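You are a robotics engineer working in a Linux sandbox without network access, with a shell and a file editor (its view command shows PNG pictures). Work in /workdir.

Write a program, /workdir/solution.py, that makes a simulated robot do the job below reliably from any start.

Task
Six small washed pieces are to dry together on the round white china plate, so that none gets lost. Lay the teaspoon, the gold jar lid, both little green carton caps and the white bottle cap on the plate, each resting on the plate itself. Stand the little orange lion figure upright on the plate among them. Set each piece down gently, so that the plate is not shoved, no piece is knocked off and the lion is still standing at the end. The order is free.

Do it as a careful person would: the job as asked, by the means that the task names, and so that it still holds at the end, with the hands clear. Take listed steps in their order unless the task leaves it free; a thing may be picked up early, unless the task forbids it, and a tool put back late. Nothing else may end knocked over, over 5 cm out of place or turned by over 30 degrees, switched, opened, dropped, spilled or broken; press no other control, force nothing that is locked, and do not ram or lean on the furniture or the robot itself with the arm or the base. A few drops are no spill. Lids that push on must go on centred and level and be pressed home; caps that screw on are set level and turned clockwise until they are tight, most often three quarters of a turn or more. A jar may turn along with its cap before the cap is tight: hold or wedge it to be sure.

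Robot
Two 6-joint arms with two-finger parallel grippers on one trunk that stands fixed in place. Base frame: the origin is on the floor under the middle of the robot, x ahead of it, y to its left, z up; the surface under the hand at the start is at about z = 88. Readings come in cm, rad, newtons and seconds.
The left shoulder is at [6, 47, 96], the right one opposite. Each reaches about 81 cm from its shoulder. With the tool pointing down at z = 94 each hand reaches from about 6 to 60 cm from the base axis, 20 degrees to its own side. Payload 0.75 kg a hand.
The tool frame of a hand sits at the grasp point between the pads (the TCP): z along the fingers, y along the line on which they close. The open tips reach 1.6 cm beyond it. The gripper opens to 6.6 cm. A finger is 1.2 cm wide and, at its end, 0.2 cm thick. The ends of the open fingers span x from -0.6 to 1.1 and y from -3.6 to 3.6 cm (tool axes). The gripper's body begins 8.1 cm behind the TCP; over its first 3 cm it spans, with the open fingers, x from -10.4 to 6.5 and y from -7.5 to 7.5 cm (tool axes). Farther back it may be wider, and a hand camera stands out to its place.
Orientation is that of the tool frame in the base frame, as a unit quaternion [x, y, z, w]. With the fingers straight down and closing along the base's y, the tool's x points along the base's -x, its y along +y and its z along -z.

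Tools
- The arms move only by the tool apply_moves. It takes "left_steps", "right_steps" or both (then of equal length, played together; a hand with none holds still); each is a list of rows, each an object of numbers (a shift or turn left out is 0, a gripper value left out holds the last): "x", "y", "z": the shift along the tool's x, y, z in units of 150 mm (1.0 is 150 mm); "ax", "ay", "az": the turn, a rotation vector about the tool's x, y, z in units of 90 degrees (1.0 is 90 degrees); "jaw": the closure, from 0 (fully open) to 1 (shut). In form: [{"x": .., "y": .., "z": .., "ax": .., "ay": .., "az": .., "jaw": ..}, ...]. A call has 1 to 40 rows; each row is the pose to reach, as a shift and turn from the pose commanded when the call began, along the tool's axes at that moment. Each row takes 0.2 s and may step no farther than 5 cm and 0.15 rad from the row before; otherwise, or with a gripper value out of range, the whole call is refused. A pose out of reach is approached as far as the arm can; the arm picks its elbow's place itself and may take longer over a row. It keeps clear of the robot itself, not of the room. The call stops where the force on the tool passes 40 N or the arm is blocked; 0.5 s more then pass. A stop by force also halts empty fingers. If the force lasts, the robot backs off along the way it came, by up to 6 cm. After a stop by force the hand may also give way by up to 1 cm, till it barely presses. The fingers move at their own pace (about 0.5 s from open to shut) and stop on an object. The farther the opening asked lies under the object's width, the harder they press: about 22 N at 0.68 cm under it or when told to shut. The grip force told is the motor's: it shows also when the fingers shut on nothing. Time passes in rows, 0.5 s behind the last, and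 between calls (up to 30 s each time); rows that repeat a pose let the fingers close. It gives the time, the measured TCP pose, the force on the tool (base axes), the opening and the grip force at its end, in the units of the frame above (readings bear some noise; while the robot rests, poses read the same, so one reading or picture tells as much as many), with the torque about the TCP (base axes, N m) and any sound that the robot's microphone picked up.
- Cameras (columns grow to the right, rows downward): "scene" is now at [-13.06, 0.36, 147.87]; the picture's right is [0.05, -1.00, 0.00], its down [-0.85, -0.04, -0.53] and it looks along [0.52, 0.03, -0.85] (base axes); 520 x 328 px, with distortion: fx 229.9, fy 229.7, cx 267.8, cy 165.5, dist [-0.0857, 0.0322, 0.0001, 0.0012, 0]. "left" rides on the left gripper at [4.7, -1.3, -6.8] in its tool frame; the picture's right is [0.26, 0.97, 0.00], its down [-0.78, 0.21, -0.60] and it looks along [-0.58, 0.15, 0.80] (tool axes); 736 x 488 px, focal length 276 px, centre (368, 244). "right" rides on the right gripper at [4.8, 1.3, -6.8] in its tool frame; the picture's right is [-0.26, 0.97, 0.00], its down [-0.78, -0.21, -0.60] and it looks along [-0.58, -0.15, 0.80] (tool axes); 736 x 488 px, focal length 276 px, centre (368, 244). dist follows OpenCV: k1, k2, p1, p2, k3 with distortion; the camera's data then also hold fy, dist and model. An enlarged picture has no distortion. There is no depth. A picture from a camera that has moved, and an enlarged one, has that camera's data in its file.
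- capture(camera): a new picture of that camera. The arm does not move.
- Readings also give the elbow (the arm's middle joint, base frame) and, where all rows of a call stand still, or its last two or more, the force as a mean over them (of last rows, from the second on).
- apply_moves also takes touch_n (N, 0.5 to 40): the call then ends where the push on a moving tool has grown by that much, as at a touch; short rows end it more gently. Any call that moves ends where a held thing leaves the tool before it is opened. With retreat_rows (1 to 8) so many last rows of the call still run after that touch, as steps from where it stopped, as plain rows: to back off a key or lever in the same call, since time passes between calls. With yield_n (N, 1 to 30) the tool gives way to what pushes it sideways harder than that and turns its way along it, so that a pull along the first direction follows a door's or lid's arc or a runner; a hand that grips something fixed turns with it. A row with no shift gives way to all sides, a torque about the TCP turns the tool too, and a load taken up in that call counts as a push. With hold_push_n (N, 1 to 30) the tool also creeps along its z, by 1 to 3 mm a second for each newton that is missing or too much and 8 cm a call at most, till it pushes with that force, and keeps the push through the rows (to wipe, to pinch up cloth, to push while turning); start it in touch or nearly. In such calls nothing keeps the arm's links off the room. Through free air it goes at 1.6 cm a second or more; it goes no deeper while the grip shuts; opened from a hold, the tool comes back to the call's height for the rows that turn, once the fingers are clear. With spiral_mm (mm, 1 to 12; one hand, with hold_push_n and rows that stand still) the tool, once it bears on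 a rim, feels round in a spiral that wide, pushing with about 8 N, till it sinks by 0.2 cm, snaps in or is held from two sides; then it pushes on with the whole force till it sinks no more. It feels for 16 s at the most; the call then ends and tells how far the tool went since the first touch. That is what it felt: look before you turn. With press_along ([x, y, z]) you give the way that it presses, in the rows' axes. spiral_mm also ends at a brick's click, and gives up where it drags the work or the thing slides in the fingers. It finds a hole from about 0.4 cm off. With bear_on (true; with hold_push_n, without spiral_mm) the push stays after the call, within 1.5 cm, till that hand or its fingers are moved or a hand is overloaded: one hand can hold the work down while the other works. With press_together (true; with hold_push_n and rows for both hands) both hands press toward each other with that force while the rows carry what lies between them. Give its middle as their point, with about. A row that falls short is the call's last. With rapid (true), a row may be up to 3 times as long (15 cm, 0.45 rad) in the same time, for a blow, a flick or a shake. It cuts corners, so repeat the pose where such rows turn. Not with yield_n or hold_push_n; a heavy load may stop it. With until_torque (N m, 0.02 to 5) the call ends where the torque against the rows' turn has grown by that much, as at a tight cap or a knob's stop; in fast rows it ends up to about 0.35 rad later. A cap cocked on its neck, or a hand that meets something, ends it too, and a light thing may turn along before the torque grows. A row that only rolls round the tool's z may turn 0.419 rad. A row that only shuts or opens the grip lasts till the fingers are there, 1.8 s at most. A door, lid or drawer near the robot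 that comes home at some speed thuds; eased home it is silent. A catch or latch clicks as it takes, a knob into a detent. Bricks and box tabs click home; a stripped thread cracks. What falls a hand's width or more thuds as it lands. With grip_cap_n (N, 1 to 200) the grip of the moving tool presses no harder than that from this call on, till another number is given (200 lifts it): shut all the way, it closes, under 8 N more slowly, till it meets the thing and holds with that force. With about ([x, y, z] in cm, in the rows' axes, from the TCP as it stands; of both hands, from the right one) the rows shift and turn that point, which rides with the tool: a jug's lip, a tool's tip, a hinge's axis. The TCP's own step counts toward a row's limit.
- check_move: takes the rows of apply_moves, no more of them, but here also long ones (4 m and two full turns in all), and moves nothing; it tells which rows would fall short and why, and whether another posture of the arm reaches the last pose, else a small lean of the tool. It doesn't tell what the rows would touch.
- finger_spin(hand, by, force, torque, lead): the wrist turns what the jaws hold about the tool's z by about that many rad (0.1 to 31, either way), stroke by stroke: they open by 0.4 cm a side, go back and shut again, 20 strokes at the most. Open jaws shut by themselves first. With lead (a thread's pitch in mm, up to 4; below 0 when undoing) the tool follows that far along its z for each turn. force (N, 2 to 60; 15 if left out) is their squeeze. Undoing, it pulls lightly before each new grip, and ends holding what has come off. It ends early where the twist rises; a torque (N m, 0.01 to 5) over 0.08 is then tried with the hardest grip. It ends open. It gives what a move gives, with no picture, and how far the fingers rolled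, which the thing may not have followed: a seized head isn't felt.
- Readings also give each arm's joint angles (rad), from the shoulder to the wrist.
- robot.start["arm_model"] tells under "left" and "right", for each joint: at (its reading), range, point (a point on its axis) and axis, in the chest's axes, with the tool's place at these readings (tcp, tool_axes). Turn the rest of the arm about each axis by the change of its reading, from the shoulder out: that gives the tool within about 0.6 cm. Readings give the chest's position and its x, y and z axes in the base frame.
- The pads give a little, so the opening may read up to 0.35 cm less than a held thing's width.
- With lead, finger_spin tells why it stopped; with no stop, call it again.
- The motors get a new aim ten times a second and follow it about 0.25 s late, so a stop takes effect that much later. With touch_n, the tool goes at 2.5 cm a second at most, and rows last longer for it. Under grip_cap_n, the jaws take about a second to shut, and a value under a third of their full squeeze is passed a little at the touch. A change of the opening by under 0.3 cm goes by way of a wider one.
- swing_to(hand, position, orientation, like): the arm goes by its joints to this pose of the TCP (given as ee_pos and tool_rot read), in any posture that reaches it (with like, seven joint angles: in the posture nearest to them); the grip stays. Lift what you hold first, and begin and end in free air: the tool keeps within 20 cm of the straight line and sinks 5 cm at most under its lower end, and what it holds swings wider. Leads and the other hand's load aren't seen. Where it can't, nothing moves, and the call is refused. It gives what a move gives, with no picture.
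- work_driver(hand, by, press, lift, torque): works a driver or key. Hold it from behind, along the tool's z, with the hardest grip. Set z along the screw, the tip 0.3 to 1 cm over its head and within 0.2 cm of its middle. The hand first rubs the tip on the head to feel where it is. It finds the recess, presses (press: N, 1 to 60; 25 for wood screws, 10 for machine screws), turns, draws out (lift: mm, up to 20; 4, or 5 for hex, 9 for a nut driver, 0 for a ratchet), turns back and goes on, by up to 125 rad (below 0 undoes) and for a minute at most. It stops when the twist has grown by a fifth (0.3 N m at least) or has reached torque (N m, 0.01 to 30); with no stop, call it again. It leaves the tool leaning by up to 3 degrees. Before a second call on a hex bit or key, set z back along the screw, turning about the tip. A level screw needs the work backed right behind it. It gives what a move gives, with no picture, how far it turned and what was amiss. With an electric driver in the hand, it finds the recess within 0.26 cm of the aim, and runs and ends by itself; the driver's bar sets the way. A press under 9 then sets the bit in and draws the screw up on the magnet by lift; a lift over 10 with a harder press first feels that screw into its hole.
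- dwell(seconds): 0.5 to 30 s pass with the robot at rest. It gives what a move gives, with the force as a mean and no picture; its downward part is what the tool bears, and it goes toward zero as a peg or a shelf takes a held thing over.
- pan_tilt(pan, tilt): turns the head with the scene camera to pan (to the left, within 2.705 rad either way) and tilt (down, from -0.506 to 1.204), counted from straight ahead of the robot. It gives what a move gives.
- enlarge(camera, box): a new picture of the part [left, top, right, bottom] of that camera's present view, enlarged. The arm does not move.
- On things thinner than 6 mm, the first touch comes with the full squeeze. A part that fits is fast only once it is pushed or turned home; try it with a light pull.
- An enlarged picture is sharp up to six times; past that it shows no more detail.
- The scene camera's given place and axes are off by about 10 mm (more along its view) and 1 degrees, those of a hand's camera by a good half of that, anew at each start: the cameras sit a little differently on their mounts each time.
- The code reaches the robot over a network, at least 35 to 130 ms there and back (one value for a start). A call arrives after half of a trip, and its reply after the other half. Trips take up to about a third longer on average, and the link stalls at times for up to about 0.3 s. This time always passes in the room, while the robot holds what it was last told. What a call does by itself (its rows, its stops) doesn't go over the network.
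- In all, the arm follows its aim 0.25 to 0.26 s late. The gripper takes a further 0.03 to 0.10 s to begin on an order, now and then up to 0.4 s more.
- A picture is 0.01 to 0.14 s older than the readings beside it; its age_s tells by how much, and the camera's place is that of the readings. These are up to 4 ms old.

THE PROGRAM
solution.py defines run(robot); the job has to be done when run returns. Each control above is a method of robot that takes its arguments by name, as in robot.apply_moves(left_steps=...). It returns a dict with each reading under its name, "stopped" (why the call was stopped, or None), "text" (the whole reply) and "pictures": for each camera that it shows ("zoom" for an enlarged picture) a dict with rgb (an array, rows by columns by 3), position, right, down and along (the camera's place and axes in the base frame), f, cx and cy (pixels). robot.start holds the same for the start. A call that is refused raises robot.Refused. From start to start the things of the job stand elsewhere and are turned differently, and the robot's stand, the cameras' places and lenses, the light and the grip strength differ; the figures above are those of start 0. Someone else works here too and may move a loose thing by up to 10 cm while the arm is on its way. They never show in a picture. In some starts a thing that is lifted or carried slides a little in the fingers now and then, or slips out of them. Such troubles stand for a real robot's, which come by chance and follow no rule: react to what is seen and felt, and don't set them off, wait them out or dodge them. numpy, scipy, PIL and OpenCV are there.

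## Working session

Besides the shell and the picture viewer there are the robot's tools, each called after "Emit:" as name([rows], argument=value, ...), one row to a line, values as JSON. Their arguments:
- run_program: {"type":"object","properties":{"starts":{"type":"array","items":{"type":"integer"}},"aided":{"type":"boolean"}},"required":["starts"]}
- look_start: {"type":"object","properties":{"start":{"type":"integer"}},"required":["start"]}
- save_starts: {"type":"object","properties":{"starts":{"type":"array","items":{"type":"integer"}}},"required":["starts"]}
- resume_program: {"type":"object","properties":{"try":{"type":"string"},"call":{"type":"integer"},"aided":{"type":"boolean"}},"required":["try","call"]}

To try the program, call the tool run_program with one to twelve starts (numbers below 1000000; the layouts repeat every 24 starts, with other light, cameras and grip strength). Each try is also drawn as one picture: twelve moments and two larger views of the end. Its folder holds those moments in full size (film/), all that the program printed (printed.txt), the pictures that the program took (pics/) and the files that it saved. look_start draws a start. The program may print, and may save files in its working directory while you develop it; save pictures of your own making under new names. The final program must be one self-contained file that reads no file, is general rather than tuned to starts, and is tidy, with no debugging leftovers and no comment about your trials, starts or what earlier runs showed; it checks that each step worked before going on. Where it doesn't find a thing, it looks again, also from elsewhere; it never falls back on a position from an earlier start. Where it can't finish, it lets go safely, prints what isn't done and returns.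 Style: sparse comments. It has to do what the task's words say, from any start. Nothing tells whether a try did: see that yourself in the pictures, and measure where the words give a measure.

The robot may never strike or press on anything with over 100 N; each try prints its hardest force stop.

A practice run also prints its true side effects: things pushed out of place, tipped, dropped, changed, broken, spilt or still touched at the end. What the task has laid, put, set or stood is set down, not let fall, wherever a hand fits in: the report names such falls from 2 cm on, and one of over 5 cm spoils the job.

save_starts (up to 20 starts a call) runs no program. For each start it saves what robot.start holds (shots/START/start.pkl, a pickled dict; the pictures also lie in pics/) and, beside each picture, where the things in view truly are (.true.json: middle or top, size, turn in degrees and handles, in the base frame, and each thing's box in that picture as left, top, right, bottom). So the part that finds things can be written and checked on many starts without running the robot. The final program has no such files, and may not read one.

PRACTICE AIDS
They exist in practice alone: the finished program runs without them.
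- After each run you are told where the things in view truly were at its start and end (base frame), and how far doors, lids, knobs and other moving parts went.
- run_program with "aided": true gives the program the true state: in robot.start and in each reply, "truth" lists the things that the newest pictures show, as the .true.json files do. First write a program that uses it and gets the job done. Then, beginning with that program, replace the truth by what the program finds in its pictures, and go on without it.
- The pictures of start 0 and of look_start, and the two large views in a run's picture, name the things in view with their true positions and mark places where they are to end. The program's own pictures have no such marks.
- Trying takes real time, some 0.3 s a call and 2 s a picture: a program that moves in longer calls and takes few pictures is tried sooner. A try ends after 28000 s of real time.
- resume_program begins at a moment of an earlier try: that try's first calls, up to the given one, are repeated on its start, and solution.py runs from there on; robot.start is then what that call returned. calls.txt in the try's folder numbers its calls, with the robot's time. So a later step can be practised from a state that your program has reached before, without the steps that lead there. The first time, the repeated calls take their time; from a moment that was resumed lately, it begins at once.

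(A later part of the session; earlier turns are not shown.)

```bash
cd /workdir; cat src/e_cal.py src/f_arm.py src/g_scene.py
```

```text
def finger_outline(shot):
    X, normals = shot.outline(shot.fingers(-2.5))
    near_tip = (X - shot.hand[0]) @ shot.hand[1][:, 2] > -1.0
    return X[near_tip], normals[near_tip]


def find_fingers(eye, shots):
    """Shift a hand camera's mount until the fingertips lie where every picture is dark."""
    shot = shots[0]
    dark = (np.max([s.rgb.mean(2) for s in shots], 0) < 0.45).astype(np.float32)
    X, normals = finger_outline(shot)
    shifts = np.stack(np.meshgrid(*(np.arange(-k, k, 0.15) for k in (1.8, 1.8, 3.0))), -1).reshape(-1, 3)
    uv = shot.project(X[::2] - (shifts @ shot.R.T)[:, None])
    score = (shot.sample(dark, uv - 5 * normals[::2]) - shot.sample(dark, uv + 5 * normals[::2])).mean(1)
    eye.x[3:6] += shifts[np.argmax(score - 0.003 * (shifts ** 2).sum(1))]


def rough_sighting(shot, thing):
    middle, near = thing.middle(), []
    if shot.q is None:
        near = [shot.project(middle)]
    elif thing.kind.hues:
        near = [uv for uv in blobs(shot, thing.kind) if apart(shot.ground(uv, middle[2]), middle) < 7]
    if len(near) != 1:
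        return np.zeros((0, 3)), np.zeros((0, 2)), np.zeros((0, 2))
    return np.array([middle] * 2), np.array(near * 2), np.eye(2)


def calibrate(shots, things):
    """Fit all cameras, the arms' geometry and the things' places to the pictures together.
    Gives each camera's median misfit in pixels."""
    eyes = list(dict.fromkeys(s.eye for s in shots))
    first = dict(zip(eyes, np.cumsum([0] + [len(e.x) for e in eyes])))
    spread = np.hstack([e.spread for e in eyes] + [np.full(2 * len(things), 10.0)])
    base = len(spread) - 2 * len(things)
    for eye in eyes:
        if isinstance(eye, HandEye):
            find_fingers(eye, [s for s in shots if s.eye is eye])
    for shot in shots:
        shot.update()
    for span in (None, 10, 6, 3, 2, 2):
        terms = []
        for shot in shots:
            shot.mask_fingers()
            if shot.q is not None:
                X, uv, normals, _ = shot.edges(*finger_outline(shot), DARK, span or 10, 0.15, masked=False)
                terms.append((shot, None, (X - shot.hand[0]) @ shot.hand[1], uv, normals))
            for k, thing in enumerate(things):
                if span:
                    X, uv, normals, _ = shot.edges(*shot.outline(thing.parts()), thing.kind.channel, span)
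                else:
                    X, uv, normals = rough_sighting(shot, thing)
                terms.append((shot, k, X - thing.pos, uv, normals))
        for scale in [span / 4] * 2 if span else [40, 20, 10, 5, 3]:
            rows, residuals, misfits = [], [], {eye: [] for eye in eyes}
            for shot, k, own, uv, normals in terms:
                X = shot.hand[0] + own @ shot.hand[1].T if k is None else things[k].pos + own
                r, g = shot.misfit(X, uv, normals)
                row, slopes = np.zeros((len(r), len(spread))), shot.eye.slopes(shot, X, g)
                if k is None:
                    slopes[:, 6:] = 0
                else:
                    row[:, base + 2 * k:base + 2 * k + 2] = g[:, :2]
                    misfits[shot.eye].extend(np.abs(r))
                row[:, first[shot.eye]:first[shot.eye] + len(shot.eye.x)] = slopes
                rows.append(row)
                residuals.append(r)
            x = np.hstack([e.x for e in eyes] + [np.zeros(2 * len(things))])
            step = robust_step(np.vstack(rows), np.hstack(residuals), scale, x, spread)
            for eye in eyes:
                eye.x += step[first[eye]:first[eye] + len(eye.x)]
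            for thing, move in zip(things, step[base:].reshape(-1, 2)):
                thing.pos[:2] += move
            for shot in shots:
                shot.update()
    return {eye: np.median(m) if len(m) > 100 else np.inf for eye, m in misfits.items()}


class Trouble(Exception):
    """A step did not work, and the counter has to be looked at anew."""


OPEN = 6.6
REACH, STRETCH = 57.3, 58.5
WRIST_BEND = 0.22, 2.14


class Arm:
    """One arm. A pose is x, y, z, heading, lean and roll of the true tool. Each joint follows its
    order only outside a band of friction and sag, which is allowed for and learnt on the way."""

    def __init__(self, robot, side):
        self.robot, self.side = robot, side
        self.sign = 1 if side == "left" else -1
        self.chain = Chain(robot.start["arm_model"][side], np.array(robot.start["chest position"]))
        self.eye = HandEye(self.chain)
        self.home = np.array([25.0, 41.0 * self.sign, 113.0, -0.3 * self.sign, 0.0, 0.0])
        self.learnt = np.zeros((2, 6))
        self.pose, self.order, self.held = self.home.copy(), None, None
        self.jaw, self.lost_track = 0.0, True
        self.read(robot.start)

    def read(self, reply):
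        self.q = np.array(reply[self.side + "_joint angles"])[JOINTS]
        self.gap = reply[self.side + "_finger_gap"]

    def where(self):
        return self.eye.tool(self.q)

    def measured(self):
        p, R = self.where()
        return np.r_[p, Rotation.from_matrix(R @ DOWN).as_euler("ZYX") * [1, -1, 1]]

    def picture(self):
        return self.robot.capture(camera=self.side)["pictures"][self.side]

    def look(self):
        return self.eye.shot(self.picture(), self.q, self.gap)

    def radial(self, p):
        return bearing(p[:2] - self.chain.shoulder[:2])

    def distance(self, p):
        return apart(p, self.chain.shoulder)

    def overreach(self, pose, reach=REACH):
        """How far the wrist would lie beyond its comfortable reach, and in which direction."""
        wrist = pose[:3] - 20 * tool(*pose[3:])[:, 2] - self.chain.shoulder
        return np.hypot(*wrist[:2]) - np.sqrt(reach ** 2 - wrist[2] ** 2), flat(bearing(wrist))

    def drawn_in(self, pose, reach=REACH):
        excess, direction = self.overreach(pose, reach)
        return np.r_[pose[:3] - max(excess, 0.0) * direction, pose[3:]]

    def can_take(self, pose):
        """Whether a pose keeps off the joints' limits and off a straight wrist, which can't be steered."""
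        guess = np.array([-self.radial(pose), 0.2, 1.3, 0.0, 1.5, wrap(pose[3] - self.radial(pose))])
        q = self.eye.joints(pose[:3], tool(*pose[3:]), guess)
        low, high = self.chain.range.T
        return q is not None and q[4] > WRIST_BEND[0] + 0.06 and np.all((q > low + 0.08) & (q < high - 0.08))

    def nearest(self, pose, q):
        """A pose, drawn in and leaning less if it has to be, and its joint angles near q."""
        for share in np.linspace(1, 0, 41):
            step = self.drawn_in(pose * [1, 1, 1, 1, share, 1], STRETCH)
            target = self.eye.joints(step[:3], tool(*step[3:]), q)
            if target is not None and WRIST_BEND[0] < target[4] < WRIST_BEND[1]:
                return step, target
        raise Trouble(f"the {self.side} arm can't go there")

    def between(self, a, b, share):
        """A pose on the straight way from a to b, the wrist rolling evenly."""
        pose = a + share * (b - a)
        twists = [wrap(end[3] - self.radial(end)) for end in (a, b)]
        pose[3] = self.radial(pose) + twists[0] + share * (twists[1] - twists[0])
        return pose

    def band(self, q):
        """Joint angle less order for each joint while it rises and while it falls."""
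        reach = self.distance(self.chain.forward(q)[3][4])
        middle = np.array([0, 0.52 * reach, 7, 0, 2.5, 0]) / 1000
        half = np.array([3, 0.42 * reach, 8, 2.5, 3, 3]) / 1000
        rising, falling = np.array([middle - half, middle + half]) + self.learnt
        return rising, np.maximum(falling, rising)

    def send(self, orders, **options):
        path = [self.order]
        for order in orders:
            (p0, R0), (p1, R1) = (self.chain.forward(o)[:2] for o in (path[-1], order))
            steps = 1 + int(max(np.linalg.norm(p1 - p0) / 4.6, np.linalg.norm(rotvec(R0.T @ R1)) / 0.14))
            path += list(np.linspace(path[-1], order, steps + 1)[1:])
        for k in range(1, len(path), 40):
            p0, R0 = self.chain.forward(self.order)[:2]
            rows = []
            for order in path[k:k + 40]:
                p, R = self.chain.forward(order)[:2]
                values = np.r_[R0.T @ (p - p0) / 15, rotvec(R0.T @ R) / (np.pi / 2), self.jaw]
                rows.append(dict(zip(("x", "y", "z", "ax", "ay", "az", "jaw"), values.tolist())))
            try:
                reply = self.robot.apply_moves(**{self.side + "_steps": rows}, **options)
            except self.robot.Refused as refusal:
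                self.pose = self.measured()
                raise Trouble(f"a move of the {self.side} arm was refused: {refusal}")
            self.read(reply)
            self.order = order
            if reply["stopped"] or "out of reach" in reply["text"]:
                self.order, self.pose, self.lost_track = self.q, self.measured(), True
                raise Trouble(f"the {self.side} arm fell short: {reply['stopped'] or 'out of reach'}")

    def glide(self, *poses, pace=2.5):
        """Go through the poses, easing in and out of each. Gives what is left to go."""
        q, lag, orders = self.q, self.q - self.order, []
        start = np.r_[self.where()[0], self.pose[3:]]
        for pose in poses:
            turn = np.abs(self.between(start, pose, 1e-3) - self.between(start, pose, 0))[3:].sum() * 1e3
            n = 2 + int(1.5 * max(np.linalg.norm(pose[:3] - start[:3]) / pace, turn / 0.1))
            for t in np.arange(1, n + 1) / n:
                step, target = self.nearest(self.between(start, pose, t * t * (3 - 2 * t)), q)
                rising, falling = self.band(target)
                lag = np.clip(lag - 8 * (target - q), rising, falling)
                q = target
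                orders.append(q - lag)
            start = pose
        self.pose = step
        self.send(orders + orders[-1:])
        slid = np.array([lag == rising, lag == falling]) * [0.3, 0.4, 0.3, 0, 0, 0]
        self.learnt += slid * np.clip(self.q - q, -0.01, 0.01)
        self.learnt = np.clip(self.learnt, -0.015, 0.015)
        dev('glide', self.side, self.pose[:3] - self.where()[0], (self.q - q) * 1000, self.learnt * 1000)  # dev
        return self.pose[:3] - self.where()[0]

    def settle(self, pose, across, other, tries=4):
        """Go to a pose, to within `across` along the fingers' closing line and `other` otherwise."""
        for _ in range(tries):
            error = np.abs(self.glide(pose, pace=1.5) @ tool(pose[3]))
            if np.all(error < [other, across, other]):
                break

    def sink(self, z, step):
        """Lower the tool to a height in small steps, or until it comes to rest on something.
        Gives how much is left to go."""
        lag, R, q, least = self.q - self.order, tool(*self.pose[3:]), self.q, 0.0
        self.pose[2] = self.where()[0][2]
        stall = max(0.35, self.distance(self.pose) ** 2 / 5500)
        for aim in [*np.arange(self.pose[2] - step, z + 0.05, -step), z, z - 0.15]:
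            target = self.eye.joints(np.r_[self.pose[:2], aim], R, q)
            if target is None or self.pose[2] < z + 0.1:
                break
            rising, falling = self.band(target)
            lag, q = np.clip(lag - 30 * (target - q), np.minimum(rising, lag), np.maximum(falling, lag)), target
            self.send([q - lag] * 2)
            self.pose[2] = self.where()[0][2]
            dev('sink', self.side, aim - z, self.pose[2] - z)  # dev
            least = min(least, self.pose[2] - aim)
            if self.pose[2] - aim > least + stall:
                break
        return self.pose[2] - z

    def relax(self):
        """Take the strain off the joints, so that the tool stays where it is."""
        self.send([self.q - np.mean(self.band(self.q), 0)])

    def set_gap(self, gap, **options):
        self.jaw = float(np.clip(1 - gap / OPEN, 0, 1))
        self.send([self.order] * 2, **options)

    def grips(self, kind):
        return 0.45 * kind.width < self.gap < kind.width + 1.1

    def go_home(self):
        """Swing to the resting pose, which also makes the order known again."""
        p, R = self.home[:3], tool(*self.home[3:])
        self.read(self.robot.swing_to(hand=self.side, position=p.tolist(),
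                                      orientation=Rotation.from_matrix(R).as_quat().tolist()))
        self.order, self.pose, self.lost_track = self.chain.inverse(p, R, self.q), self.home.copy(), False


class Scene:
    """What is known to be on the counter, and the head camera that watches it.
    Pieces that are out of sight stay in `unseen`, so that the arms still keep clear of them."""

    def __init__(self, robot):
        self.robot, self.eye = robot, HeadEye()
        self.plate = self.view = self.overview = None
        self.tall, self.pieces, self.unseen, self.tiles = [], [], [], []
        self.dropped = set()

    def things(self, but=None):
        return [t for t in [self.plate] + self.tall + self.pieces + self.unseen if t not in (None, but)]

    def aim(self, pan, tilt):
        self.robot.pan_tilt(pan=pan, tilt=tilt)
        self.view = Shot(self.robot.capture(camera="scene")["pictures"]["scene"], self.eye)

    def zoom(self, x, y, top):
        uv = self.view.project(box(x, y, (COUNTER, top), (2, 2, 2)))
        middle = (uv.min(0) + uv.max(0)) / 2
        half = (np.ptp(uv, axis=0) / self.view.size).max() * self.view.size / 2
        frame = np.r_[np.maximum(middle - half, 0), np.minimum(middle + half, self.view.size)]
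        return Shot(self.robot.enlarge(camera="scene", box=frame.tolist())["pictures"]["zoom"], self.eye)

    def zoom_on(self, place, half):
        return self.zoom(place[0] + [-half, half], place[1] + [-half, half], COUNTER + 2)

    def look(self):
        self.overview = self.zoom((24, 70), (-38, 42), COUNTER + 27)
        self.tiles = [self.zoom((21, 70), (y - 20, y + 20), COUNTER + 2) for y in (28, 0, -27)]
        self.recognise()

    def recognise(self, close_shots=()):
        shots = self.tiles + list(close_shots)
        tall = tall_things(self.overview)
        self.tall = tall + [t for t in self.tall if all(t.kind is not u.kind for u in tall)]
        self.plate = next(iter(find(shots, PLATE, 1, [self.plate] if self.plate else [])), None)
        known, self.pieces, self.unseen = self.pieces + self.unseen, [], []
        for kind, count in PIECES.items():
            before = [t for t in known if t.kind is kind]
            found = find(shots, kind, count, before, self.plate, self.tall)
            gone = [t for t in before if all(apart(t.middle(), u.middle()) > 2.0 for u in found)]
            self.pieces += found
            self.unseen += [replace(t, score=0.0) for t in gone[:count - sum(t.score > SURE for t in found)]]
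        dev('seen', self)  # dev

    def complete(self):
        return self.plate is not None and sum(t.score > SURE for t in self.pieces) == sum(PIECES.values())

    def landmarks(self):
        return [t for t in self.pieces + [self.plate] if t and t.kind in (GREEN, WHITE, GOLD, PLATE) and t.score > SURE]

    def follow_plate(self, shots):
        """Find the plate anew, and take what lies on it along. Gives how far it has moved."""
        found = find(shots, PLATE, 1, [self.plate])
        if not found:
            raise Trouble("the plate is out of sight")
        shift = found[0].pos - self.plate.pos
        laid = [t for t in self.pieces + self.unseen if over_plate(t, self.plate)]
        self.plate = found[0]
        for piece in laid:
            piece.pos = piece.pos + shift
        if np.linalg.norm(shift) > 1.5 and any(track(t, shots, self.plate).score < SURE for t in laid):
            raise Trouble("the plate has been moved")
        return shift

    def done(self, piece):
        least = 0.2 if piece.kind in self.dropped else -0.7
        return (self.plate is not None and within_plate(piece, self.plate) and not piece.askew()
                and all(gap_between(piece, t) > least for t in self.pieces if t is not piece))

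    def undone(self):
        """The names of the pieces that are not seen to be where they belong."""
        return [kind.name for kind, count in PIECES.items()
                for _ in range(count - sum(t.kind is kind and self.done(t) for t in self.pieces))]

    def bare(self, thing):
        """Whether there is plain, free counter under and around a thing."""
        X = np.vstack([np.r_[x, y, COUNTER] + lathe([(0.5 * r, 0), (r + 1.5, 0), (r + 3, 0)], 10)
                       for x, y, r in thing.discs()])
        return (any(shot.sample(shot.rgb, shot.project(X)[None]).min() > 0.4 for shot in self.tiles)
                and all(gap_between(thing, t) > 3 for t in self.things()))
```

```bash
cd /workdir; cat src/h_plan.py
```

```text
LEANS = (0.0, 0.15, 0.3, 0.4, 0.5, 0.58, 0.65, 0.72)
STEEP_LEANS = (-0.75, -0.6, -0.45, 0.0, 0.3, 0.5, 0.72, 0.88)
TWISTS = np.arange(-1.8, 1.81, 0.3)
TRAVEL = COUNTER + 7.0
BLOCKED = 100.0
PALM = np.vstack([box((-3.3, 3.3), (-7.5, 7.5), (-10, -7.5), (3, 9, 2)),
                  box((4.4, 6.6), (-2.6, 2.6), (-9.2, -6.6), (3, 5, 2)),
                  box((-10.5, -4), (-2.3, 2.3), (-13.5, -9.7), (4, 3, 2)),
                  box((-3.2, 3.2), (-3.2, 3.2), (-24, -12), (2, 2, 4))])


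@lru_cache(maxsize=64)
def hand_points(gap):
    """Points on the outside of the gripper, in the tool frame."""
    fingers = [box((-0.45 - 0.3 * back, 0.7 + 0.3 * back), (gap / 2, gap / 2 + 0.25 + 0.42 * back),
                   (1.6 - back,) * 2, (3, 2, 1)) for back in (0, 0.6, 1.2, 2, 3, 4, 5, 6, 7.5)]
    return np.vstack(fingers + [f * [1, -1, 1] for f in fingers] + [PALM])


def columns(things):
    """Things as upright cylinders: x, y, radius and top."""
    rows = [np.c_[t.discs(), np.full(len(t.kind.discs), t.top())] for t in things]
    return np.vstack(rows + [np.zeros((1, 4))])


def clearance(points, poses, obstacles):
    X = np.vstack([pose[:3] + points @ tool(*pose[3:]).T for pose in poses])
    beside = np.hypot(X[:, :1] - obstacles[:, 0], X[:, 1:2] - obstacles[:, 1]) - obstacles[:, 2]
    over = X[:, 2:] - obstacles[:, 3]
    tall = obstacles[:, 3] > TRAVEL
    return (np.maximum(beside, over) - 0.7 * tall).min()


def tip_height(pose):
    return pose[2] - 1.6 * np.cos(pose[4]) - max(0.7 * np.sin(pose[4]), -0.45 * np.sin(pose[4]))


def raised(pose, rise):
    return pose + [0, 0, rise, 0, 0, 0]


def at_height(pose, tips):
    return raised(pose, tips - tip_height(pose))


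def around(arm, thing):
    return arm.radial(thing.pos) + TWISTS


def in_hand(thing, p, R):
    return Thing(thing.kind, R.T @ (thing.pos - p), R.T @ thing.R)


def in_room(held, p, R):
    return Thing(held.kind, p + R @ held.pos, R @ held.R)


class Site:
    """The surroundings of a place where a piece is taken up or set down."""

    def __init__(self, place, others):
        self.plate = next((t for t in others if t.kind is PLATE and apart(place, t.pos) < 9.8), None)
        self.obstacles = columns(t for t in others if t is not self.plate)

    def lift(self, pose, gap):
        """How far a pose has to be raised for the hand to clear what is under it."""
        X = pose[:3] + hand_points(gap) @ tool(*pose[3:]).T
        return max(0.0, (surface(X, self.plate) + 0.25 - X[:, 2]).max())

    def room(self, arm, pose, gap):
        return clearance(hand_points(gap), [pose, arm.drawn_in(raised(pose, 3.5), STRETCH)], self.obstacles)

    def effort(self, arm, pose, gap):
        """How awkward a pose is; over BLOCKED where the hand would touch something or can't reach."""
        room = self.room(arm, pose, gap)
        excess = max(0.0, 0.1 - room) + max(0.0, arm.overreach(raised(pose, 1.0))[0]) / 3
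        return (0.3 * wrap(pose[3] - arm.radial(pose)) ** 2 + 2 * max(0.0, 1.2 - room) ** 2 + abs(pose[4])
                + BLOCKED * (1 + excess) * (excess > 0))

    def grasp_pose(self, piece, grip, heading, lean, gap):
        p = piece.grip(grip) - tool(heading, lean) @ [0.15, 0, 1.6 - piece.kind.depth]
        pose = np.r_[p, heading, lean, 0]
        return raised(pose, self.lift(pose, gap))

    def release_gap(self, arm, pose, width):
        *gaps, least = (min(OPEN, width + slack) for slack in (2.0, 1.5, 1.0, 0.8))
        return next((gap for gap in gaps if self.room(arm, pose, gap) > 0.3
                     and self.lift(pose, gap) < self.lift(pose, least) + 0.1), least)


@dataclass
class Plan:
    """An arm takes a piece by one of its grips from a pose, with the fingers `gap` apart, to its goal."""
    cost: float
    arm: Arm
    piece: Thing
    grip: int
    pose: np.ndarray
    gap: float
    goal: Thing = None


def cheapest(plans):
    return min(plans, key=lambda plan: plan.cost, default=None)


def easiest(arm, options):
    """The cheapest of the pairs of cost and pose that the arm's joints allow."""
    return next(((cost, pose) for cost, pose in sorted(options, key=lambda option: option[0])
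                 if arm.can_take(arm.drawn_in(pose))), (np.inf, None))


def grasps(arm, piece, others, grip=0):
    """The easiest clear grasp of a piece for each lean, and from each end if it is long.
    Its further grips are tried where the first is out of reach."""
    site, way, plans = Site(piece.grip(grip), others), piece.way(), []
    skews = np.arange(-5, 5) * np.pi / 10 if piece.fallen() else np.zeros(1)
    sides = [around(arm, piece)] if way is None else [way + skews, way + np.pi + skews]
    deep = piece.grip(grip)[2] - (0.45 if piece.kind is SPOON else 0.2)

    def skew(pose):
        return 0.0 if way is None else abs(np.sin(pose[3] - way))

    for lean, headings in itertools.product(STEEP_LEANS if piece.askew() else LEANS, sides):
        for slack in (2.0, 1.0):
            gap = min(OPEN, piece.kind.width + slack)
            poses = [site.grasp_pose(piece, grip, heading, lean, gap) for heading in headings]
            options = [(site.effort(arm, pose, gap) + 20 * skew(pose), pose) for pose in poses
                       if tip_height(pose) < deep and (slack > 1 or skew(pose) < 0.6)]
            cost, pose = easiest(arm, [option for option in options if option[0] < BLOCKED])
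            if pose is not None:
                plans.append(Plan(cost + 2 - slack, arm, piece, grip, pose, gap))
                break
    if len(plans) < 4 and grip + 1 < len(piece.kind.grips):
        plans += [replace(plan, cost=plan.cost + 0.5) for plan in grasps(arm, piece, others, grip + 1)]
    return plans


def levelling(held, goal):
    """The lean and the roll that give a held piece its goal's attitude, and how far they fall short."""
    up = DOWN @ held.R @ goal.R[2]
    lean = np.clip(np.arctan2(up[0], up[2]), STEEP_LEANS[0], STEEP_LEANS[-1])
    roll = np.clip(up[1] / np.cos(lean), -0.4, 0.4) if goal.kind is LION and abs(up[1]) > 0.05 else 0.0
    return lean, roll, np.arccos(min(1.0, tool(0, lean, roll)[2] @ DOWN @ up))


def placing(arm, held, goal, others, near=None):
    """The cost and the pose of the easiest way to have a held piece just touch down at its goal.
    A heading close to `near` is preferred."""
    site, (lean, roll, askew) = Site(goal.middle(), others), levelling(held, goal)
    if goal.kind is LION and askew > 0.25:
        return np.inf, None
    headings, costs = around(arm, goal), np.zeros(len(TWISTS))
    if goal.way() is not None:
        headings = goal.way() - in_room(held, 0, tool(0, lean, roll)).way() + np.array([0, -0.1, 0.1])
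        costs = np.array([0, 0.2, 0.2])
    if near is not None:
        costs = costs + np.abs(wrap(headings - near))
    gap, options = min(OPEN, goal.kind.width + 1.0), []
    for heading, cost in zip(headings, costs):
        R = tool(heading, lean, roll)
        piece = in_room(held, 0, R)
        piece = touching(replace(piece, pos=piece.pos + goal.middle() - piece.middle()), site.plate)
        pose = np.r_[piece.pos - R @ held.pos, heading, lean, roll]
        lift = site.lift(pose, gap)
        pose = raised(pose, lift)
        options.append((cost + 3 * lift + 8 * askew + site.effort(arm, pose, gap), pose))
    return easiest(arm, options)


def plan_transfer(takes, goal, others):
    """The best of some grasps for taking their piece to a goal, or None."""
    if any(gap_between(goal, t) < 0.4 for t in others if t.kind is not PLATE):
        return None
    plans = []
    for take in takes:
        if take.arm.distance(goal.pos) < 71:
            held = in_hand(take.piece, take.pose[:3], tool(*take.pose[3:]))
            plans.append(replace(take, goal=goal, cost=take.cost + placing(take.arm, held, goal, others)[0]))
    return cheapest(plan for plan in plans if plan.cost < BLOCKED)


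def route(arm, start, end, points, obstacles):
    """The cost and the poses of the shortest clear way, straight or by one corner."""
    aside = np.r_[flat(bearing(end - start) + np.pi / 2), 0, 0, 0]
    ways = [[end]] + [[arm.drawn_in(arm.between(start, end, share) + offset * aside), end]
                      for offset in (4, -4, 8, -8, 13, -13) for share in (0.5, 0.15, 0.85)]
    chosen = np.inf, [end]
    for poses in ways:
        legs = list(zip([start] + poses, poses))
        length = sum(np.linalg.norm(b[:3] - a[:3]) for a, b in legs)
        if length > chosen[0] or any(arm.distance(corner) < 18 for corner in poses[:-1]):
            continue
        room = clearance(points, [arm.between(a, b, t) for a, b in legs
                                  for t in np.linspace(0, 1, 3 + int(apart(a, b) / 1.5))], obstacles)
        cost = length + 40 * max(0.0, 1.2 - room) + 10 * BLOCKED * (room < 0)
        if cost < chosen[0]:
            chosen = cost, poses
    return chosen


def arrange(plate, laid, waiting, arms):
    """Goals for the first waiting piece that leave room for the others, the best first. The pieces
    are to lie apart and near the middle, the lion on the flat, each within easy reach of its arm."""
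    fixed = np.vstack([t.discs() for t in laid] + [np.zeros((0, 3))]) - np.r_[plate.pos[:2], 0]
    owner = np.repeat(np.arange(len(waiting)), [len(t.kind.discs) for t in waiting])
    along, radius = np.vstack([t.kind.discs for t in waiting]).T
    group = np.r_[owner, np.full(len(fixed), -1)]
    i, j = np.nonzero(np.triu(group[:, None] != group))
    radii = np.r_[radius, fixed[:, 2]]
    shoulders = np.array([arm.chain.shoulder[:2] for arm in arms]) - plate.pos[:2]
    lion, spoon = (np.array([t.kind is kind for t in waiting]) for kind in (LION, SPOON))
    facing = np.array([arm.radial(plate.pos) + np.pi * (np.cos(t.yaw() - arm.radial(t.pos)) < 0)
                       for t, arm in zip(waiting, arms)])

    def strain(x):
        xy, yaw = x[:-1].reshape(-1, 2), x[-1]
        centres = xy[owner] + along[:, None] * flat(yaw)[:2]
        every = np.vstack([centres, fixed[:, :2]])
        gaps = np.linalg.norm(every[i] - every[j], axis=1) - radii[i] - radii[j]
        outer = np.linalg.norm(centres, axis=1) + radius
        reach = np.linalg.norm(xy - shoulders, axis=1)
        far = np.clip((reach - 55) / 8, 0.3, 1.5)
        return np.maximum(0, np.r_[1.5 * (1.5 - gaps), 4 * (0.9 - gaps), 0.3 * (outer - 6.3) / (1 + spoon[owner]),
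                                   4 * (outer - 8.8), 2 * lion * (np.linalg.norm(xy, axis=1) - 4.0),
                                   0.06 * (reach - 55), 0.7 * (reach - 64.5),
                                   1.2 * spoon * far * np.abs(wrap(yaw - facing))])

    rng = np.random.default_rng(0)
    starts = [np.r_[rng.uniform(-5, 5, 2 * len(waiting)), facing[spoon].sum() + rng.normal(0, 0.5)] for _ in range(24)]
    goals = []
    for fit in sorted((least_squares(strain, x, max_nfev=25, ftol=1e-3) for x in starts), key=lambda fit: fit.cost):
        goal = Thing(waiting[0].kind, plate.pos + np.r_[fit.x[:2], 0], rot(fit.x[-1] * UP))
        if within_plate(goal, plate, 0.6) and all(apart(goal.pos, t.pos) > 1.0 for t in goals):
            goals.append(touching(goal, plate))
    return goals


class Planner:
    """Chooses which piece goes where next, and by which arm."""

    def __init__(self, scene, arms):
        self.scene, self.arms, self.failed, self.evictions = scene, arms, [], 0

    def takes(self, arm, piece, others):
        """The grasps of a piece; one that has failed costs more each time."""
        here = [plan.pose[4] for plan in self.failed if plan.arm is arm and apart(plan.piece.pos, piece.pos) < 1.5]
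        return [replace(take, cost=take.cost + 5 ** here.count(take.pose[4]) - 1) for take in grasps(arm, piece, others)]

    def likely_arm(self, piece):
        slack = 1.5 if piece.kind in (SPOON, LION) else 4.5
        to_plate = [arm.distance(self.scene.plate.pos) for arm in self.arms]
        efforts = [max(arm.distance(piece.pos), far - slack) for arm, far in zip(self.arms, to_plate)]
        return self.arms[int(np.argmin(efforts if min(efforts) < 67 else to_plate))]

    def goals(self, piece, arm, others):
        rest = [t for t in others if t.kind in PIECES]
        laid = [t for t in rest if over_plate(t, self.scene.plate)]
        waiting = [t for t in rest if t not in laid]
        return arrange(self.scene.plate, laid, [piece] + waiting, [arm] + [self.likely_arm(t) for t in waiting])

    def direct(self, piece, others):
        """A move onto the plate."""
        for arm in sorted(self.arms, key=lambda arm: arm is not self.likely_arm(piece)):
            takes = self.takes(arm, piece, others)
            for goal in self.goals(piece, arm, others)[:6] if takes else []:
                plan = plan_transfer(takes, goal, others)
                if plan and apart(goal.pos, piece.pos) > 0.5:
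                    return plan
        return None

    def spots(self, piece, attitudes, cost):
        """Bare places on the counter for a piece, the cheapest first."""
        spots = [Thing(piece.kind, [x, y, COUNTER] - R[:, 2] * piece.kind.height / 2, R)
                 for x in range(28, 56, 3) for y in range(-24, 31, 3) for R in attitudes]
        return (touching(spot, None) for spot in sorted(spots, key=cost) if self.scene.bare(spot))

    def onto_counter(self, piece, others, attitudes, cost):
        """Moves to bare spots, by the nearer arm first."""
        for arm in sorted(self.arms, key=lambda arm: arm.distance(piece.pos)):
            takes = self.takes(arm, piece, others)
            spots = self.spots(piece, attitudes, lambda spot: cost(arm, spot) + 0.1 * apart(spot.pos, piece.pos))
            plans = (plan_transfer(takes, spot, others) for spot in itertools.islice(spots, 150 if takes else 0))
            yield from itertools.islice(filter(None, plans), 20)

    def by_way_of(self, piece, others, attitudes, cost, going_on):
        """A move to a spot on the counter from which it is easy to go on."""
        pairs = ((plan, going_on(plan.goal, others)) for plan in self.onto_counter(piece, others, attitudes, cost))
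        plans = (replace(plan, cost=plan.cost + sequel.cost) for plan, sequel in pairs if sequel)
        return cheapest(itertools.islice(plans, 5))

    def relay(self, piece, others):
        """A move to where the arm that is nearer to the plate can take the piece over."""
        second = min(self.arms, key=lambda arm: arm.distance(self.scene.plate.pos))
        yaws = np.arange(8) * np.pi / 4 if piece.kind is SPOON else [0.0]
        return self.by_way_of(
            piece, others, [rot(yaw * UP) for yaw in yaws],
            lambda arm, spot: max(arm.distance(spot.pos), second.distance(spot.pos), 54)
            + 4 * (piece.kind is SPOON) * abs(np.sin(spot.yaw() - second.radial(spot.pos))), self.direct)

    def stand_up(self, lion, others):
        """A move that stands the fallen lion on the counter."""
        plans = self.onto_counter(lion, others, [np.eye(3)], lambda arm, spot: abs(arm.distance(spot.pos) - 40))
        return cheapest(itertools.islice(plans, 5))

    def turn_round(self, lion, others):
        """A move that lays the fallen lion so that it can be stood up."""
        attitudes = [rot(turn * UP) @ lion.R for turn in np.arange(12) * np.pi / 6]
        return self.by_way_of(
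            lion, others, attitudes,
            lambda arm, spot: abs(arm.distance(spot.pos) - 38) + 10 * abs(np.sin(spot.way() - arm.radial(spot.pos))),
            self.stand_up)

    def onward(self, piece, others):
        first, second = (self.stand_up, self.turn_round) if piece.fallen() else (self.direct, self.relay)
        return first(piece, others) or second(piece, others)

    def uncrowd(self, piece, others):
        """A move that takes a neighbour off the plate, where that lets the fingers get at a piece."""
        near = [t for t in others if t.kind in PIECES and self.scene.done(t) and gap_between(t, piece) < 2.5]
        if not near or self.evictions > 4 or not self.onward(piece, [t for t in others if t not in near]):
            return None
        self.evictions += 1
        moves = (self.onto_counter(t, self.scene.things(but=t), [rot(t.yaw() * UP)], lambda arm, spot: 0)
                 for t in sorted(near, key=lambda t: gap_between(t, piece)))
        return next(itertools.chain.from_iterable(moves), None)

    def next_plan(self):
        """Pieces that lie amiss on the plate come first, and those that keep failing last."""
        scene = self.scene
        waiting = [t for t in scene.pieces if not scene.done(t)]
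        astray = [t for t in waiting if gap_between(t, scene.plate) < 0][::-1]
        waiting = sorted(astray, key=lambda t: t.kind not in scene.dropped) + [t for t in waiting if t not in astray]
        for piece in sorted(waiting, key=lambda t: sum(plan.piece.kind is t.kind for plan in self.failed) // 3):
            plan = self.onward(piece, scene.things(but=piece)) or self.uncrowd(piece, scene.things(but=piece))
            if plan:
                return plan
        return self.make_room(waiting)

    def make_room(self, waiting):
        """A move of a piece that is in the way of a waiting one."""
        laid = [t for t in self.scene.pieces if t not in waiting and t.kind is not LION]
        for piece, blocker in itertools.product(waiting, laid[::-1]):
            others = [t for t in self.scene.things(but=piece) if t is not blocker]
            if not piece.fallen() and self.direct(piece, others):
                plan = self.direct(blocker, self.scene.things(but=blocker))
                if plan:
                    return plan
        return None
```

```bash
cd /workdir; cat src/i_job.py; cat dev/x_drop.py; cat dev/build.py; cat dev/tail.py
```

```text
SWEEP = [np.array([x, y, COUNTER]) for x, y in ((36, 5), (36, 30), (56, 30), (60, 5), (56, -20), (36, -22))]
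LEAST_SCORE = {SPOON: 0.4, WHITE: 0.5}


class Job:
    def __init__(self, robot):
        self.robot = robot
        self.scene = Scene(robot)
        self.arms = [Arm(robot, side) for side in ("left", "right")]
        self.planner = Planner(self.scene, self.arms)

    def travel(self, arm, pose, gap=OPEN):
        for other in self.arms:
            if other is not arm:
                self.park(other)
        cost, poses = route(arm, arm.pose, pose, hand_points(gap), columns(self.scene.things()))
        if cost > 10 * BLOCKED:
            raise Trouble(f"there is no clear way for the {arm.side} arm")
        arm.jaw = 1 - gap / OPEN
        arm.glide(*poses)

    def park(self, arm):
        if not np.allclose(arm.pose, arm.home):
            if tip_height(arm.pose) < TRAVEL - 0.5:
                clear = arm.drawn_in(raised(arm.pose, min(3.0, TRAVEL - tip_height(arm.pose))), STRETCH)
                arm.glide(clear, arm.drawn_in(at_height(clear, TRAVEL)), pace=1.2)
            poses = route(arm, arm.pose, arm.home, hand_points(OPEN), columns(self.scene.tall))[1]
            arm.jaw = 0.0
            arm.glide(*poses)
        if arm.lost_track:
            arm.go_home()

    def hover(self, arm, place, twist, lean, z, back):
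        """Point the hand camera at a place, from well clear of the tall things."""
        heading = arm.radial(place) + twist
        pose = arm.drawn_in(np.r_[(place - back * flat(heading))[:2], z, heading, lean, 0], REACH - 2)
        while clearance(hand_points(OPEN), [pose], columns(self.scene.tall)) < 3.5:
            pose[0] -= 1
        self.travel(arm, pose)

    def peer(self, place, twist=0.0):
        arm = min(self.arms, key=lambda arm: arm.distance(place))
        self.hover(arm, place, twist, 0.15, COUNTER + 11, 7)
        return arm.look()

    def calibration_views(self, arm):
        plate = self.scene.plate.pos
        near = min(self.scene.landmarks(), key=lambda t: abs(arm.distance(t.pos) - 42)).pos
        middle, views = (near + plate) / 2, []
        for place, twist, lean, z, back in ((near, 0, 0, 19, 2), (middle, 0.9, 0, 16, 3), (middle, -0.9, 0, 16, 3),
                                            (middle, -1.1, 0.5, 14, 9), (plate, 0, 0.55, 11, 6),
                                            (middle, 1.1, 0.5, 14, 9), (near, 0, 0, 11, 0)):
            self.hover(arm, place, twist * arm.sign, lean, COUNTER + z, back)
            views.append((arm.q, arm.picture()))
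        self.park(arm)
        arm.eye.learn_mount(views)
        return [arm.eye.shot(picture, q, OPEN) for q, picture in views]

    def calibrate(self, pan, tilt):
        """Calibrate the cameras and the arms on things that keep still. Tells whether that worked."""
        scene = self.scene
        for eye in [scene.eye] + [arm.eye for arm in self.arms]:
            eye.x[:] = 0
        scene.aim(pan, tilt)
        scene.look()
        before = scene.landmarks()
        if scene.plate not in before or len(before) < 3:
            return False
        shots = [shot for arm in self.arms for shot in self.calibration_views(arm)]
        scene.look()
        still = [t for t in before if any(u.kind is t.kind and apart(u.pos, t.pos) < 0.4 for u in scene.landmarks())]
        if len(still) < 3 or still[-1].kind is not PLATE:
            return False
        misfit = calibrate(shots + scene.tiles, still)
        dev('calibrated', list(misfit.values()), len(still))  # dev
        scene.view.update()
        scene.overview.update()
        scene.recognise()
        return max(misfit.values()) < 0.6

    def search(self):
        """Look with the hands for what the head camera misses: first where it was, then everywhere."""
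        scene, visited, shots = self.scene, [], []
        while not scene.complete() and len(visited) < 12:
            places = [t.middle() for t in scene.unseen + scene.pieces if t.score <= SURE]
            places += ([scene.plate.pos] if scene.plate else []) + SWEEP
            place = next((p for p in places if all(apart(p, v) > 4 for v in visited)), None)
            if place is None:
                break
            visited.append(place)
            shots.append(self.peer(place))
            scene.recognise(shots)

    def inspect(self, piece):
        """Find out from two sides how a piece has come to lie."""
        shots = [self.peer(piece.middle(), twist) for twist in (-0.7, 0.7)]
        seen = (lion_pose if piece.kind is LION else piece_pose)(piece, shots, self.scene.plate)
        dev('inspect', piece, seen)  # dev
        if seen.score > LEAST_SCORE.get(piece.kind, 0.6):
            piece.pos, piece.R, piece.score = seen.pos, seen.R, max(seen.score, piece.score)

    def survey(self):
        scene = self.scene
        before = scene.pieces + scene.unseen
        scene.look()
        self.search()
        for piece in scene.pieces:
            known = any(t.kind is piece.kind and apart(t.pos, piece.pos) < (1.5 if t.kind is SPOON else 0.8)
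                        and t.askew() == piece.askew() and t.score > 0 for t in before)
            crowded = any(gap_between(piece, t) < 0.5 for t in scene.things(but=piece) if t.kind is not PLATE)
            if piece.kind is LION and (not known or piece.score < 0.7) or not known and (crowded or piece.askew()):
                self.inspect(piece)

    def sight(self, arm, piece, spans):
        """The piece as the hand camera sees it."""
        seen = close_pose(piece, arm.look(), spans)
        dev('sight', piece, seen)  # dev
        if seen.score < LEAST_SCORE.get(piece.kind, 0.6) or apart(seen.pos, piece.pos) > 1.5:
            raise Trouble(f"the {piece.kind.name} is not where it was")
        return seen

    def pick(self, plan):
        arm, piece, kind = plan.arm, plan.piece, plan.piece.kind
        site = Site(piece.grip(plan.grip), self.scene.things(but=piece))

        def aim():
            turned = 0.0 if piece.way() is None else wrap(piece.way() - plan.piece.way())
            return site.grasp_pose(piece, plan.grip, plan.pose[3] + turned, plan.pose[4], plan.gap)

        self.travel(arm, arm.drawn_in(at_height(aim(), TRAVEL + 0.5)), plan.gap)
        piece = self.sight(arm, piece, (0.9, 0.5))
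        margin = min(0.25, (plan.gap - kind.width) / 6)
        for _ in range(3):
            arm.settle(arm.drawn_in(at_height(aim(), piece.top() + 0.7), STRETCH), margin, 0.35)
            piece = self.sight(arm, piece, (0.4,))
            if abs((aim()[:3] - arm.where()[0]) @ tool(aim()[3])[:, 1]) < 1.5 * margin:
                break
        arm.glide(raised(aim(), 0.35), pace=0.8)
        left = arm.sink(aim()[2], 0.4)
        dev('grasp', aim()[:3] - arm.where()[0], aim())  # dev
        if left > 0.45:
            raise Trouble(f"the fingers don't get round the {kind.name}")
        arm.set_gap(0, grip_cap_n=25)
        dev('gap', arm.gap)  # dev
        if not arm.grips(kind):
            arm.set_gap(plan.gap)
            raise Trouble(f"the fingers missed the {kind.name}")
        arm.held = in_hand(piece, *arm.where())
        arm.held.pos[1] -= arm.held.grip(plan.grip)[1]
        self.scene.pieces.remove(plan.piece)

    def check_grip(self, arm):
        if not arm.grips(arm.held.kind):
            raise Trouble(f"the {arm.held.kind.name} has left the fingers")

    def see_load(self, arm):
        """Measure how the piece lies in the fingers; only a coloured one shows well enough for that."""
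        if arm.held.kind.hues:
            shot = arm.look()
            seen = load_pose(in_room(arm.held, *shot.hand), shot, tool(arm.pose[3]))
            dev('load', in_room(arm.held, *shot.hand), seen)  # dev
            if seen.score > 0.6:
                arm.held = in_hand(seen, *shot.hand)

    def placing_pose(self, arm, goal, near=None):
        cost, pose = placing(arm, arm.held, goal, self.scene.things(), near)
        if cost > 1.4 * BLOCKED:
            raise Trouble(f"the {goal.kind.name} can't be set down there")
        return arm.drawn_in(pose, STRETCH - 0.5)

    def carry(self, arm, pose):
        """Take the held piece to above a pose, as low as the things on the way allow."""
        points, ways = np.vstack([hand_points(round(arm.gap, 1)), arm.held.body()]), []
        for height in (1.5, 3.3, 3.9, 4.4):
            ends = []
            for end in (arm.pose, pose):
                lowest = in_room(arm.held, end[:3], tool(*end[3:])).body()[:, 2].min()
                ends.append(arm.drawn_in(raised(end, max(COUNTER + height - lowest, 0.5 * (end is pose))), STRETCH - 0.5))
            cost, poses = route(arm, *ends, points, columns(self.scene.things()))
            ways.append((cost + 3 * height, [ends[0]] + poses))
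        poses = min(ways, key=lambda way: way[0])[1]
        arm.glide(poses[0], pace=1.0)
        self.check_grip(arm)
        arm.glide(*poses[1:], pace=2.0)
        self.check_grip(arm)

    def bring(self, arm, goal):
        """Carry the held piece to above its goal, which may change if the plate has been moved."""
        scene = self.scene
        for _ in range(3):
            self.carry(arm, self.placing_pose(arm, goal))
            on_plate = over_plate(goal, scene.plate)
            shift = scene.follow_plate([arm.look(), scene.zoom_on(scene.plate.pos, 21)])
            dev('plate', scene.plate, shift)  # dev
            if not on_plate:
                if gap_between(goal, scene.plate) < 1.0:
                    break
                return goal
            if np.linalg.norm(shift) < 1.5:
                return replace(goal, pos=goal.pos + shift)
            goals = self.planner.goals(in_room(arm.held, *arm.where()), arm, scene.things())
            goal = next((g for g in goals if placing(arm, arm.held, g, scene.things())[0] < BLOCKED), None)
            if goal is None:
                break
        raise Trouble("the plate has been moved")

    def put(self, arm, goal):
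        goal = self.bring(arm, goal)
        for k in range(4):
            self.see_load(arm)
            pose = self.placing_pose(arm, goal, arm.pose[3])
            turn = np.abs(wrap(pose[3:] - arm.pose[3:])).max()
            if k and turn < 0.06 and apart(pose, arm.pose) < 0.6:
                break
            if turn > 0.35:
                self.carry(arm, pose)
            arm.settle(arm.drawn_in(raised(pose, 1.3), STRETCH), 0.2, 0.4, 2)
        arm.glide(raised(pose, 0.55), pace=0.6)
        left = arm.sink(pose[2] + (-0.1 if goal.kind is LION else 0.1), 0.2)
        dev('put', left, pose[:3] - arm.where()[0], in_room(arm.held, *arm.where()), self.scene.plate)  # dev
        self.check_grip(arm)
        if left > 0.8:
            raise Trouble(f"something is under the {goal.kind.name}")
        self.let_go(arm)
        self.scene.dropped.discard(goal.kind)

    def let_go(self, arm):
        piece = in_room(arm.held, *arm.where())
        gap = Site(piece.middle(), self.scene.things()).release_gap(arm, arm.pose, max(arm.gap, piece.kind.width))
        arm.relax()
        arm.set_gap(gap)
        arm.held = None
        level = replace(piece, R=piece.R if piece.fallen() else rot(piece.yaw() * UP), score=1.0)
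        self.scene.pieces.append(resting(level, self.scene.plate))

    def put_aside(self, arm):
        """Set the held piece down on the nearest bare spot of the counter."""
        self.see_load(arm)
        piece = in_room(arm.held, *arm.where())
        attitude = piece.R if piece.fallen() else rot(piece.yaw() * UP)
        spots = self.planner.spots(piece, [attitude], lambda s: apart(s.pos, piece.pos) + max(arm.distance(s.pos), 52))
        for spot in itertools.islice(spots, 30):
            if placing(arm, arm.held, spot, self.scene.things())[0] < BLOCKED:
                return self.put(arm, spot)
        raise Trouble(f"there is no free spot for the {piece.kind.name}")

    def lower(self, arm):
        """Set the held piece down where it is."""
        piece = in_room(arm.held, *arm.where())
        arm.sink(arm.where()[0][2] + touching(piece, self.scene.plate).pos[2] - piece.pos[2], 0.3)
        self.let_go(arm)

    def free_hand(self, arm):
        """Get rid of a held piece as safely as can be."""
        for way in (self.put_aside, self.lower, self.let_go):
            if arm.held is None:
                return
            self.scene.dropped.add(arm.held.kind)
            try:
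                arm.set_gap(0)
                if arm.grips(arm.held.kind):
                    way(arm)
                else:
                    self.scene.unseen.append(touching(in_room(arm.held, *arm.where()), self.scene.plate))
                    arm.held = None
            except (Trouble, self.robot.Refused) as trouble:
                print(trouble)
        arm.held = None

    def attempt(self, step, *arguments):
        """Run a step; after it, whatever happened, the hands are empty and out of the way."""
        result = None
        try:
            result = step(*arguments)
        except (Trouble, self.robot.Refused) as trouble:
            print(trouble)
            dev('trouble', trouble)  # dev
        for arm in self.arms:
            self.free_hand(arm)
            for _ in range(3):
                try:
                    self.park(arm)
                    break
                except (Trouble, self.robot.Refused) as trouble:
                    print(trouble)
        return result

    def transfer(self, plan):
        dev('plan', plan)  # dev
        self.pick(plan)
        self.put(plan.arm, plan.goal)
        return True

    def work(self):
        for arm in self.arms:
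            arm.go_home()
        if not any(self.attempt(self.calibrate, *aim) for aim in ((0, 0.8), (0, 0.85), (0.15, 0.75), (-0.15, 0.9))):
            print("the plate and the caps were not seen well enough to calibrate the arms")
            return
        if not self.scene.complete():
            self.attempt(self.survey)
        idle = 0
        for _ in range(26):
            plan = self.planner.next_plan() if self.scene.plate else None
            idle = 0 if plan else idle + 1
            if idle > 2 or not self.scene.undone():
                break
            if plan and not self.attempt(self.transfer, plan):
                self.planner.failed.append(plan)
            self.attempt(self.survey)


def run(robot):
    job = Job(robot)
    job.work()
    undone = job.scene.undone()
    print("Not done: " + ", ".join(undone) if undone else "All six pieces are on the plate, and the lion stands.")


_carry, _dropped = Job.carry, set()
def _drop_carry(self, arm, pose):
    seed = int(abs(self.robot.start["left_ee_pos"][0] * 1e3 + self.robot.start["right_ee_pos"][1] * 1e5))
    k = list(PIECES).index(arm.held.kind)
    rng = np.random.default_rng([seed, k])
    plain = abs(self.robot.start["truth"][0]["centre"][0] - 0) < 0 or any(t["name"].startswith("lion") and abs(t["centre"][0] - 53.8) < 0.05 and abs(t["centre"][1] - 27.4) < 0.05 for t in self.robot.start["truth"])
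    if k in _dropped or plain or rng.random() > 0.7:
        return _carry(self, arm, pose)
    _dropped.add(k)
    glide, count, share = arm.glide, [], rng.uniform(0.45, 1.0)
    def cut(*poses, pace=2.5):
        count.append(1)
        if len(count) == 1:
            return glide(*poses, pace=pace)
        glide(*poses[:-1], arm.between(([arm.pose] + list(poses))[-2], poses[-1], share), pace=pace)
        arm.set_gap(min(OPEN, arm.gap + 1.5))
        arm.glide = glide
        glide(raised(arm.pose, 1.5))
        dev('DROPPED', arm.held.kind.name, share)
        raise Trouble("test drop")
    arm.glide = cut
    try:
        _carry(self, arm, pose)
    finally:
        arm.glide = glide
Job.carry = _drop_carry
import glob,sys,re
s=''.join(open(f).read() for f in sorted(glob.glob('/workdir/src/[a-z]_*.py')))
if 'final' in sys.argv: s=''.join(l for l in s.splitlines(True) if not l.rstrip().endswith('# dev'))
else:
    for f in sys.argv[1:]: s+=open(f).read()
    s+=open('/workdir/dev/tail.py').read()
compile(s,'solution.py','exec'); open('/workdir/solution.py','w').write(s); print(len(s.splitlines()),'lines')


import pickle, time, traceback
_LOG, _OUT = [], []
np.set_printoptions(precision=2, suppress=True, linewidth=250)
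def _fmt(v):
    if isinstance(v, Thing):
        return '<%s %.2f,%.2f,%.2f yaw%.0f tilt%.0f s%.2f>' % (v.kind.name.split()[0][:5], *v.pos, np.degrees(v.yaw()), np.degrees(np.arccos(min(1, v.R[2, 2]))), v.score)
    if isinstance(v, Scene): return ' '.join(_fmt(t) for t in v.things())
    if isinstance(v, Plan): return '%s %s -> %s twist %.2f lean %.2f gap %.1f cost %.2f' % (v.arm.side, _fmt(v.piece), _fmt(v.goal), wrap(v.pose[3] - v.arm.radial(v.piece.pos)), v.pose[4], v.gap, v.cost)
    if isinstance(v, (float, np.floating)): return '%.2f' % v
    if isinstance(v, (list, tuple)): return '[' + ' '.join(map(_fmt, v)) + ']'
    return str(v).replace('\n', '')
def dev(*a):
    _OUT.append('%3d ' % len(_LOG) + ' '.join(map(_fmt, a)))
class _Rec:
    def __init__(s, robot):
        s.robot, s.start, s.Refused = robot, robot.start, robot.Refused
    def __getattr__(s, name):
        def call(**kw):
            r = getattr(s.robot, name)(**kw)
            d = dict(r); d['pictures'] = {k: dict(v, rgb=cv2.imencode('.png', v['rgb'])[1]) for k, v in (r.get('pictures') or {}).items()}
            _LOG.append((name, kw, d))
            return r
        return call
_run = run
def run(robot):
    t0 = time.process_time()
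    try:
        _run(_Rec(robot))
    except Exception:
        print(traceback.format_exc()[-900:])
    print('calls', len(_LOG), 'cpu %.0f' % (time.process_time() - t0))
    pickle.dump((dict(robot.start), _LOG), open('log.pkl', 'wb'))
    open('dev.txt', 'w').write('\n'.join(_OUT) + '\n')
```

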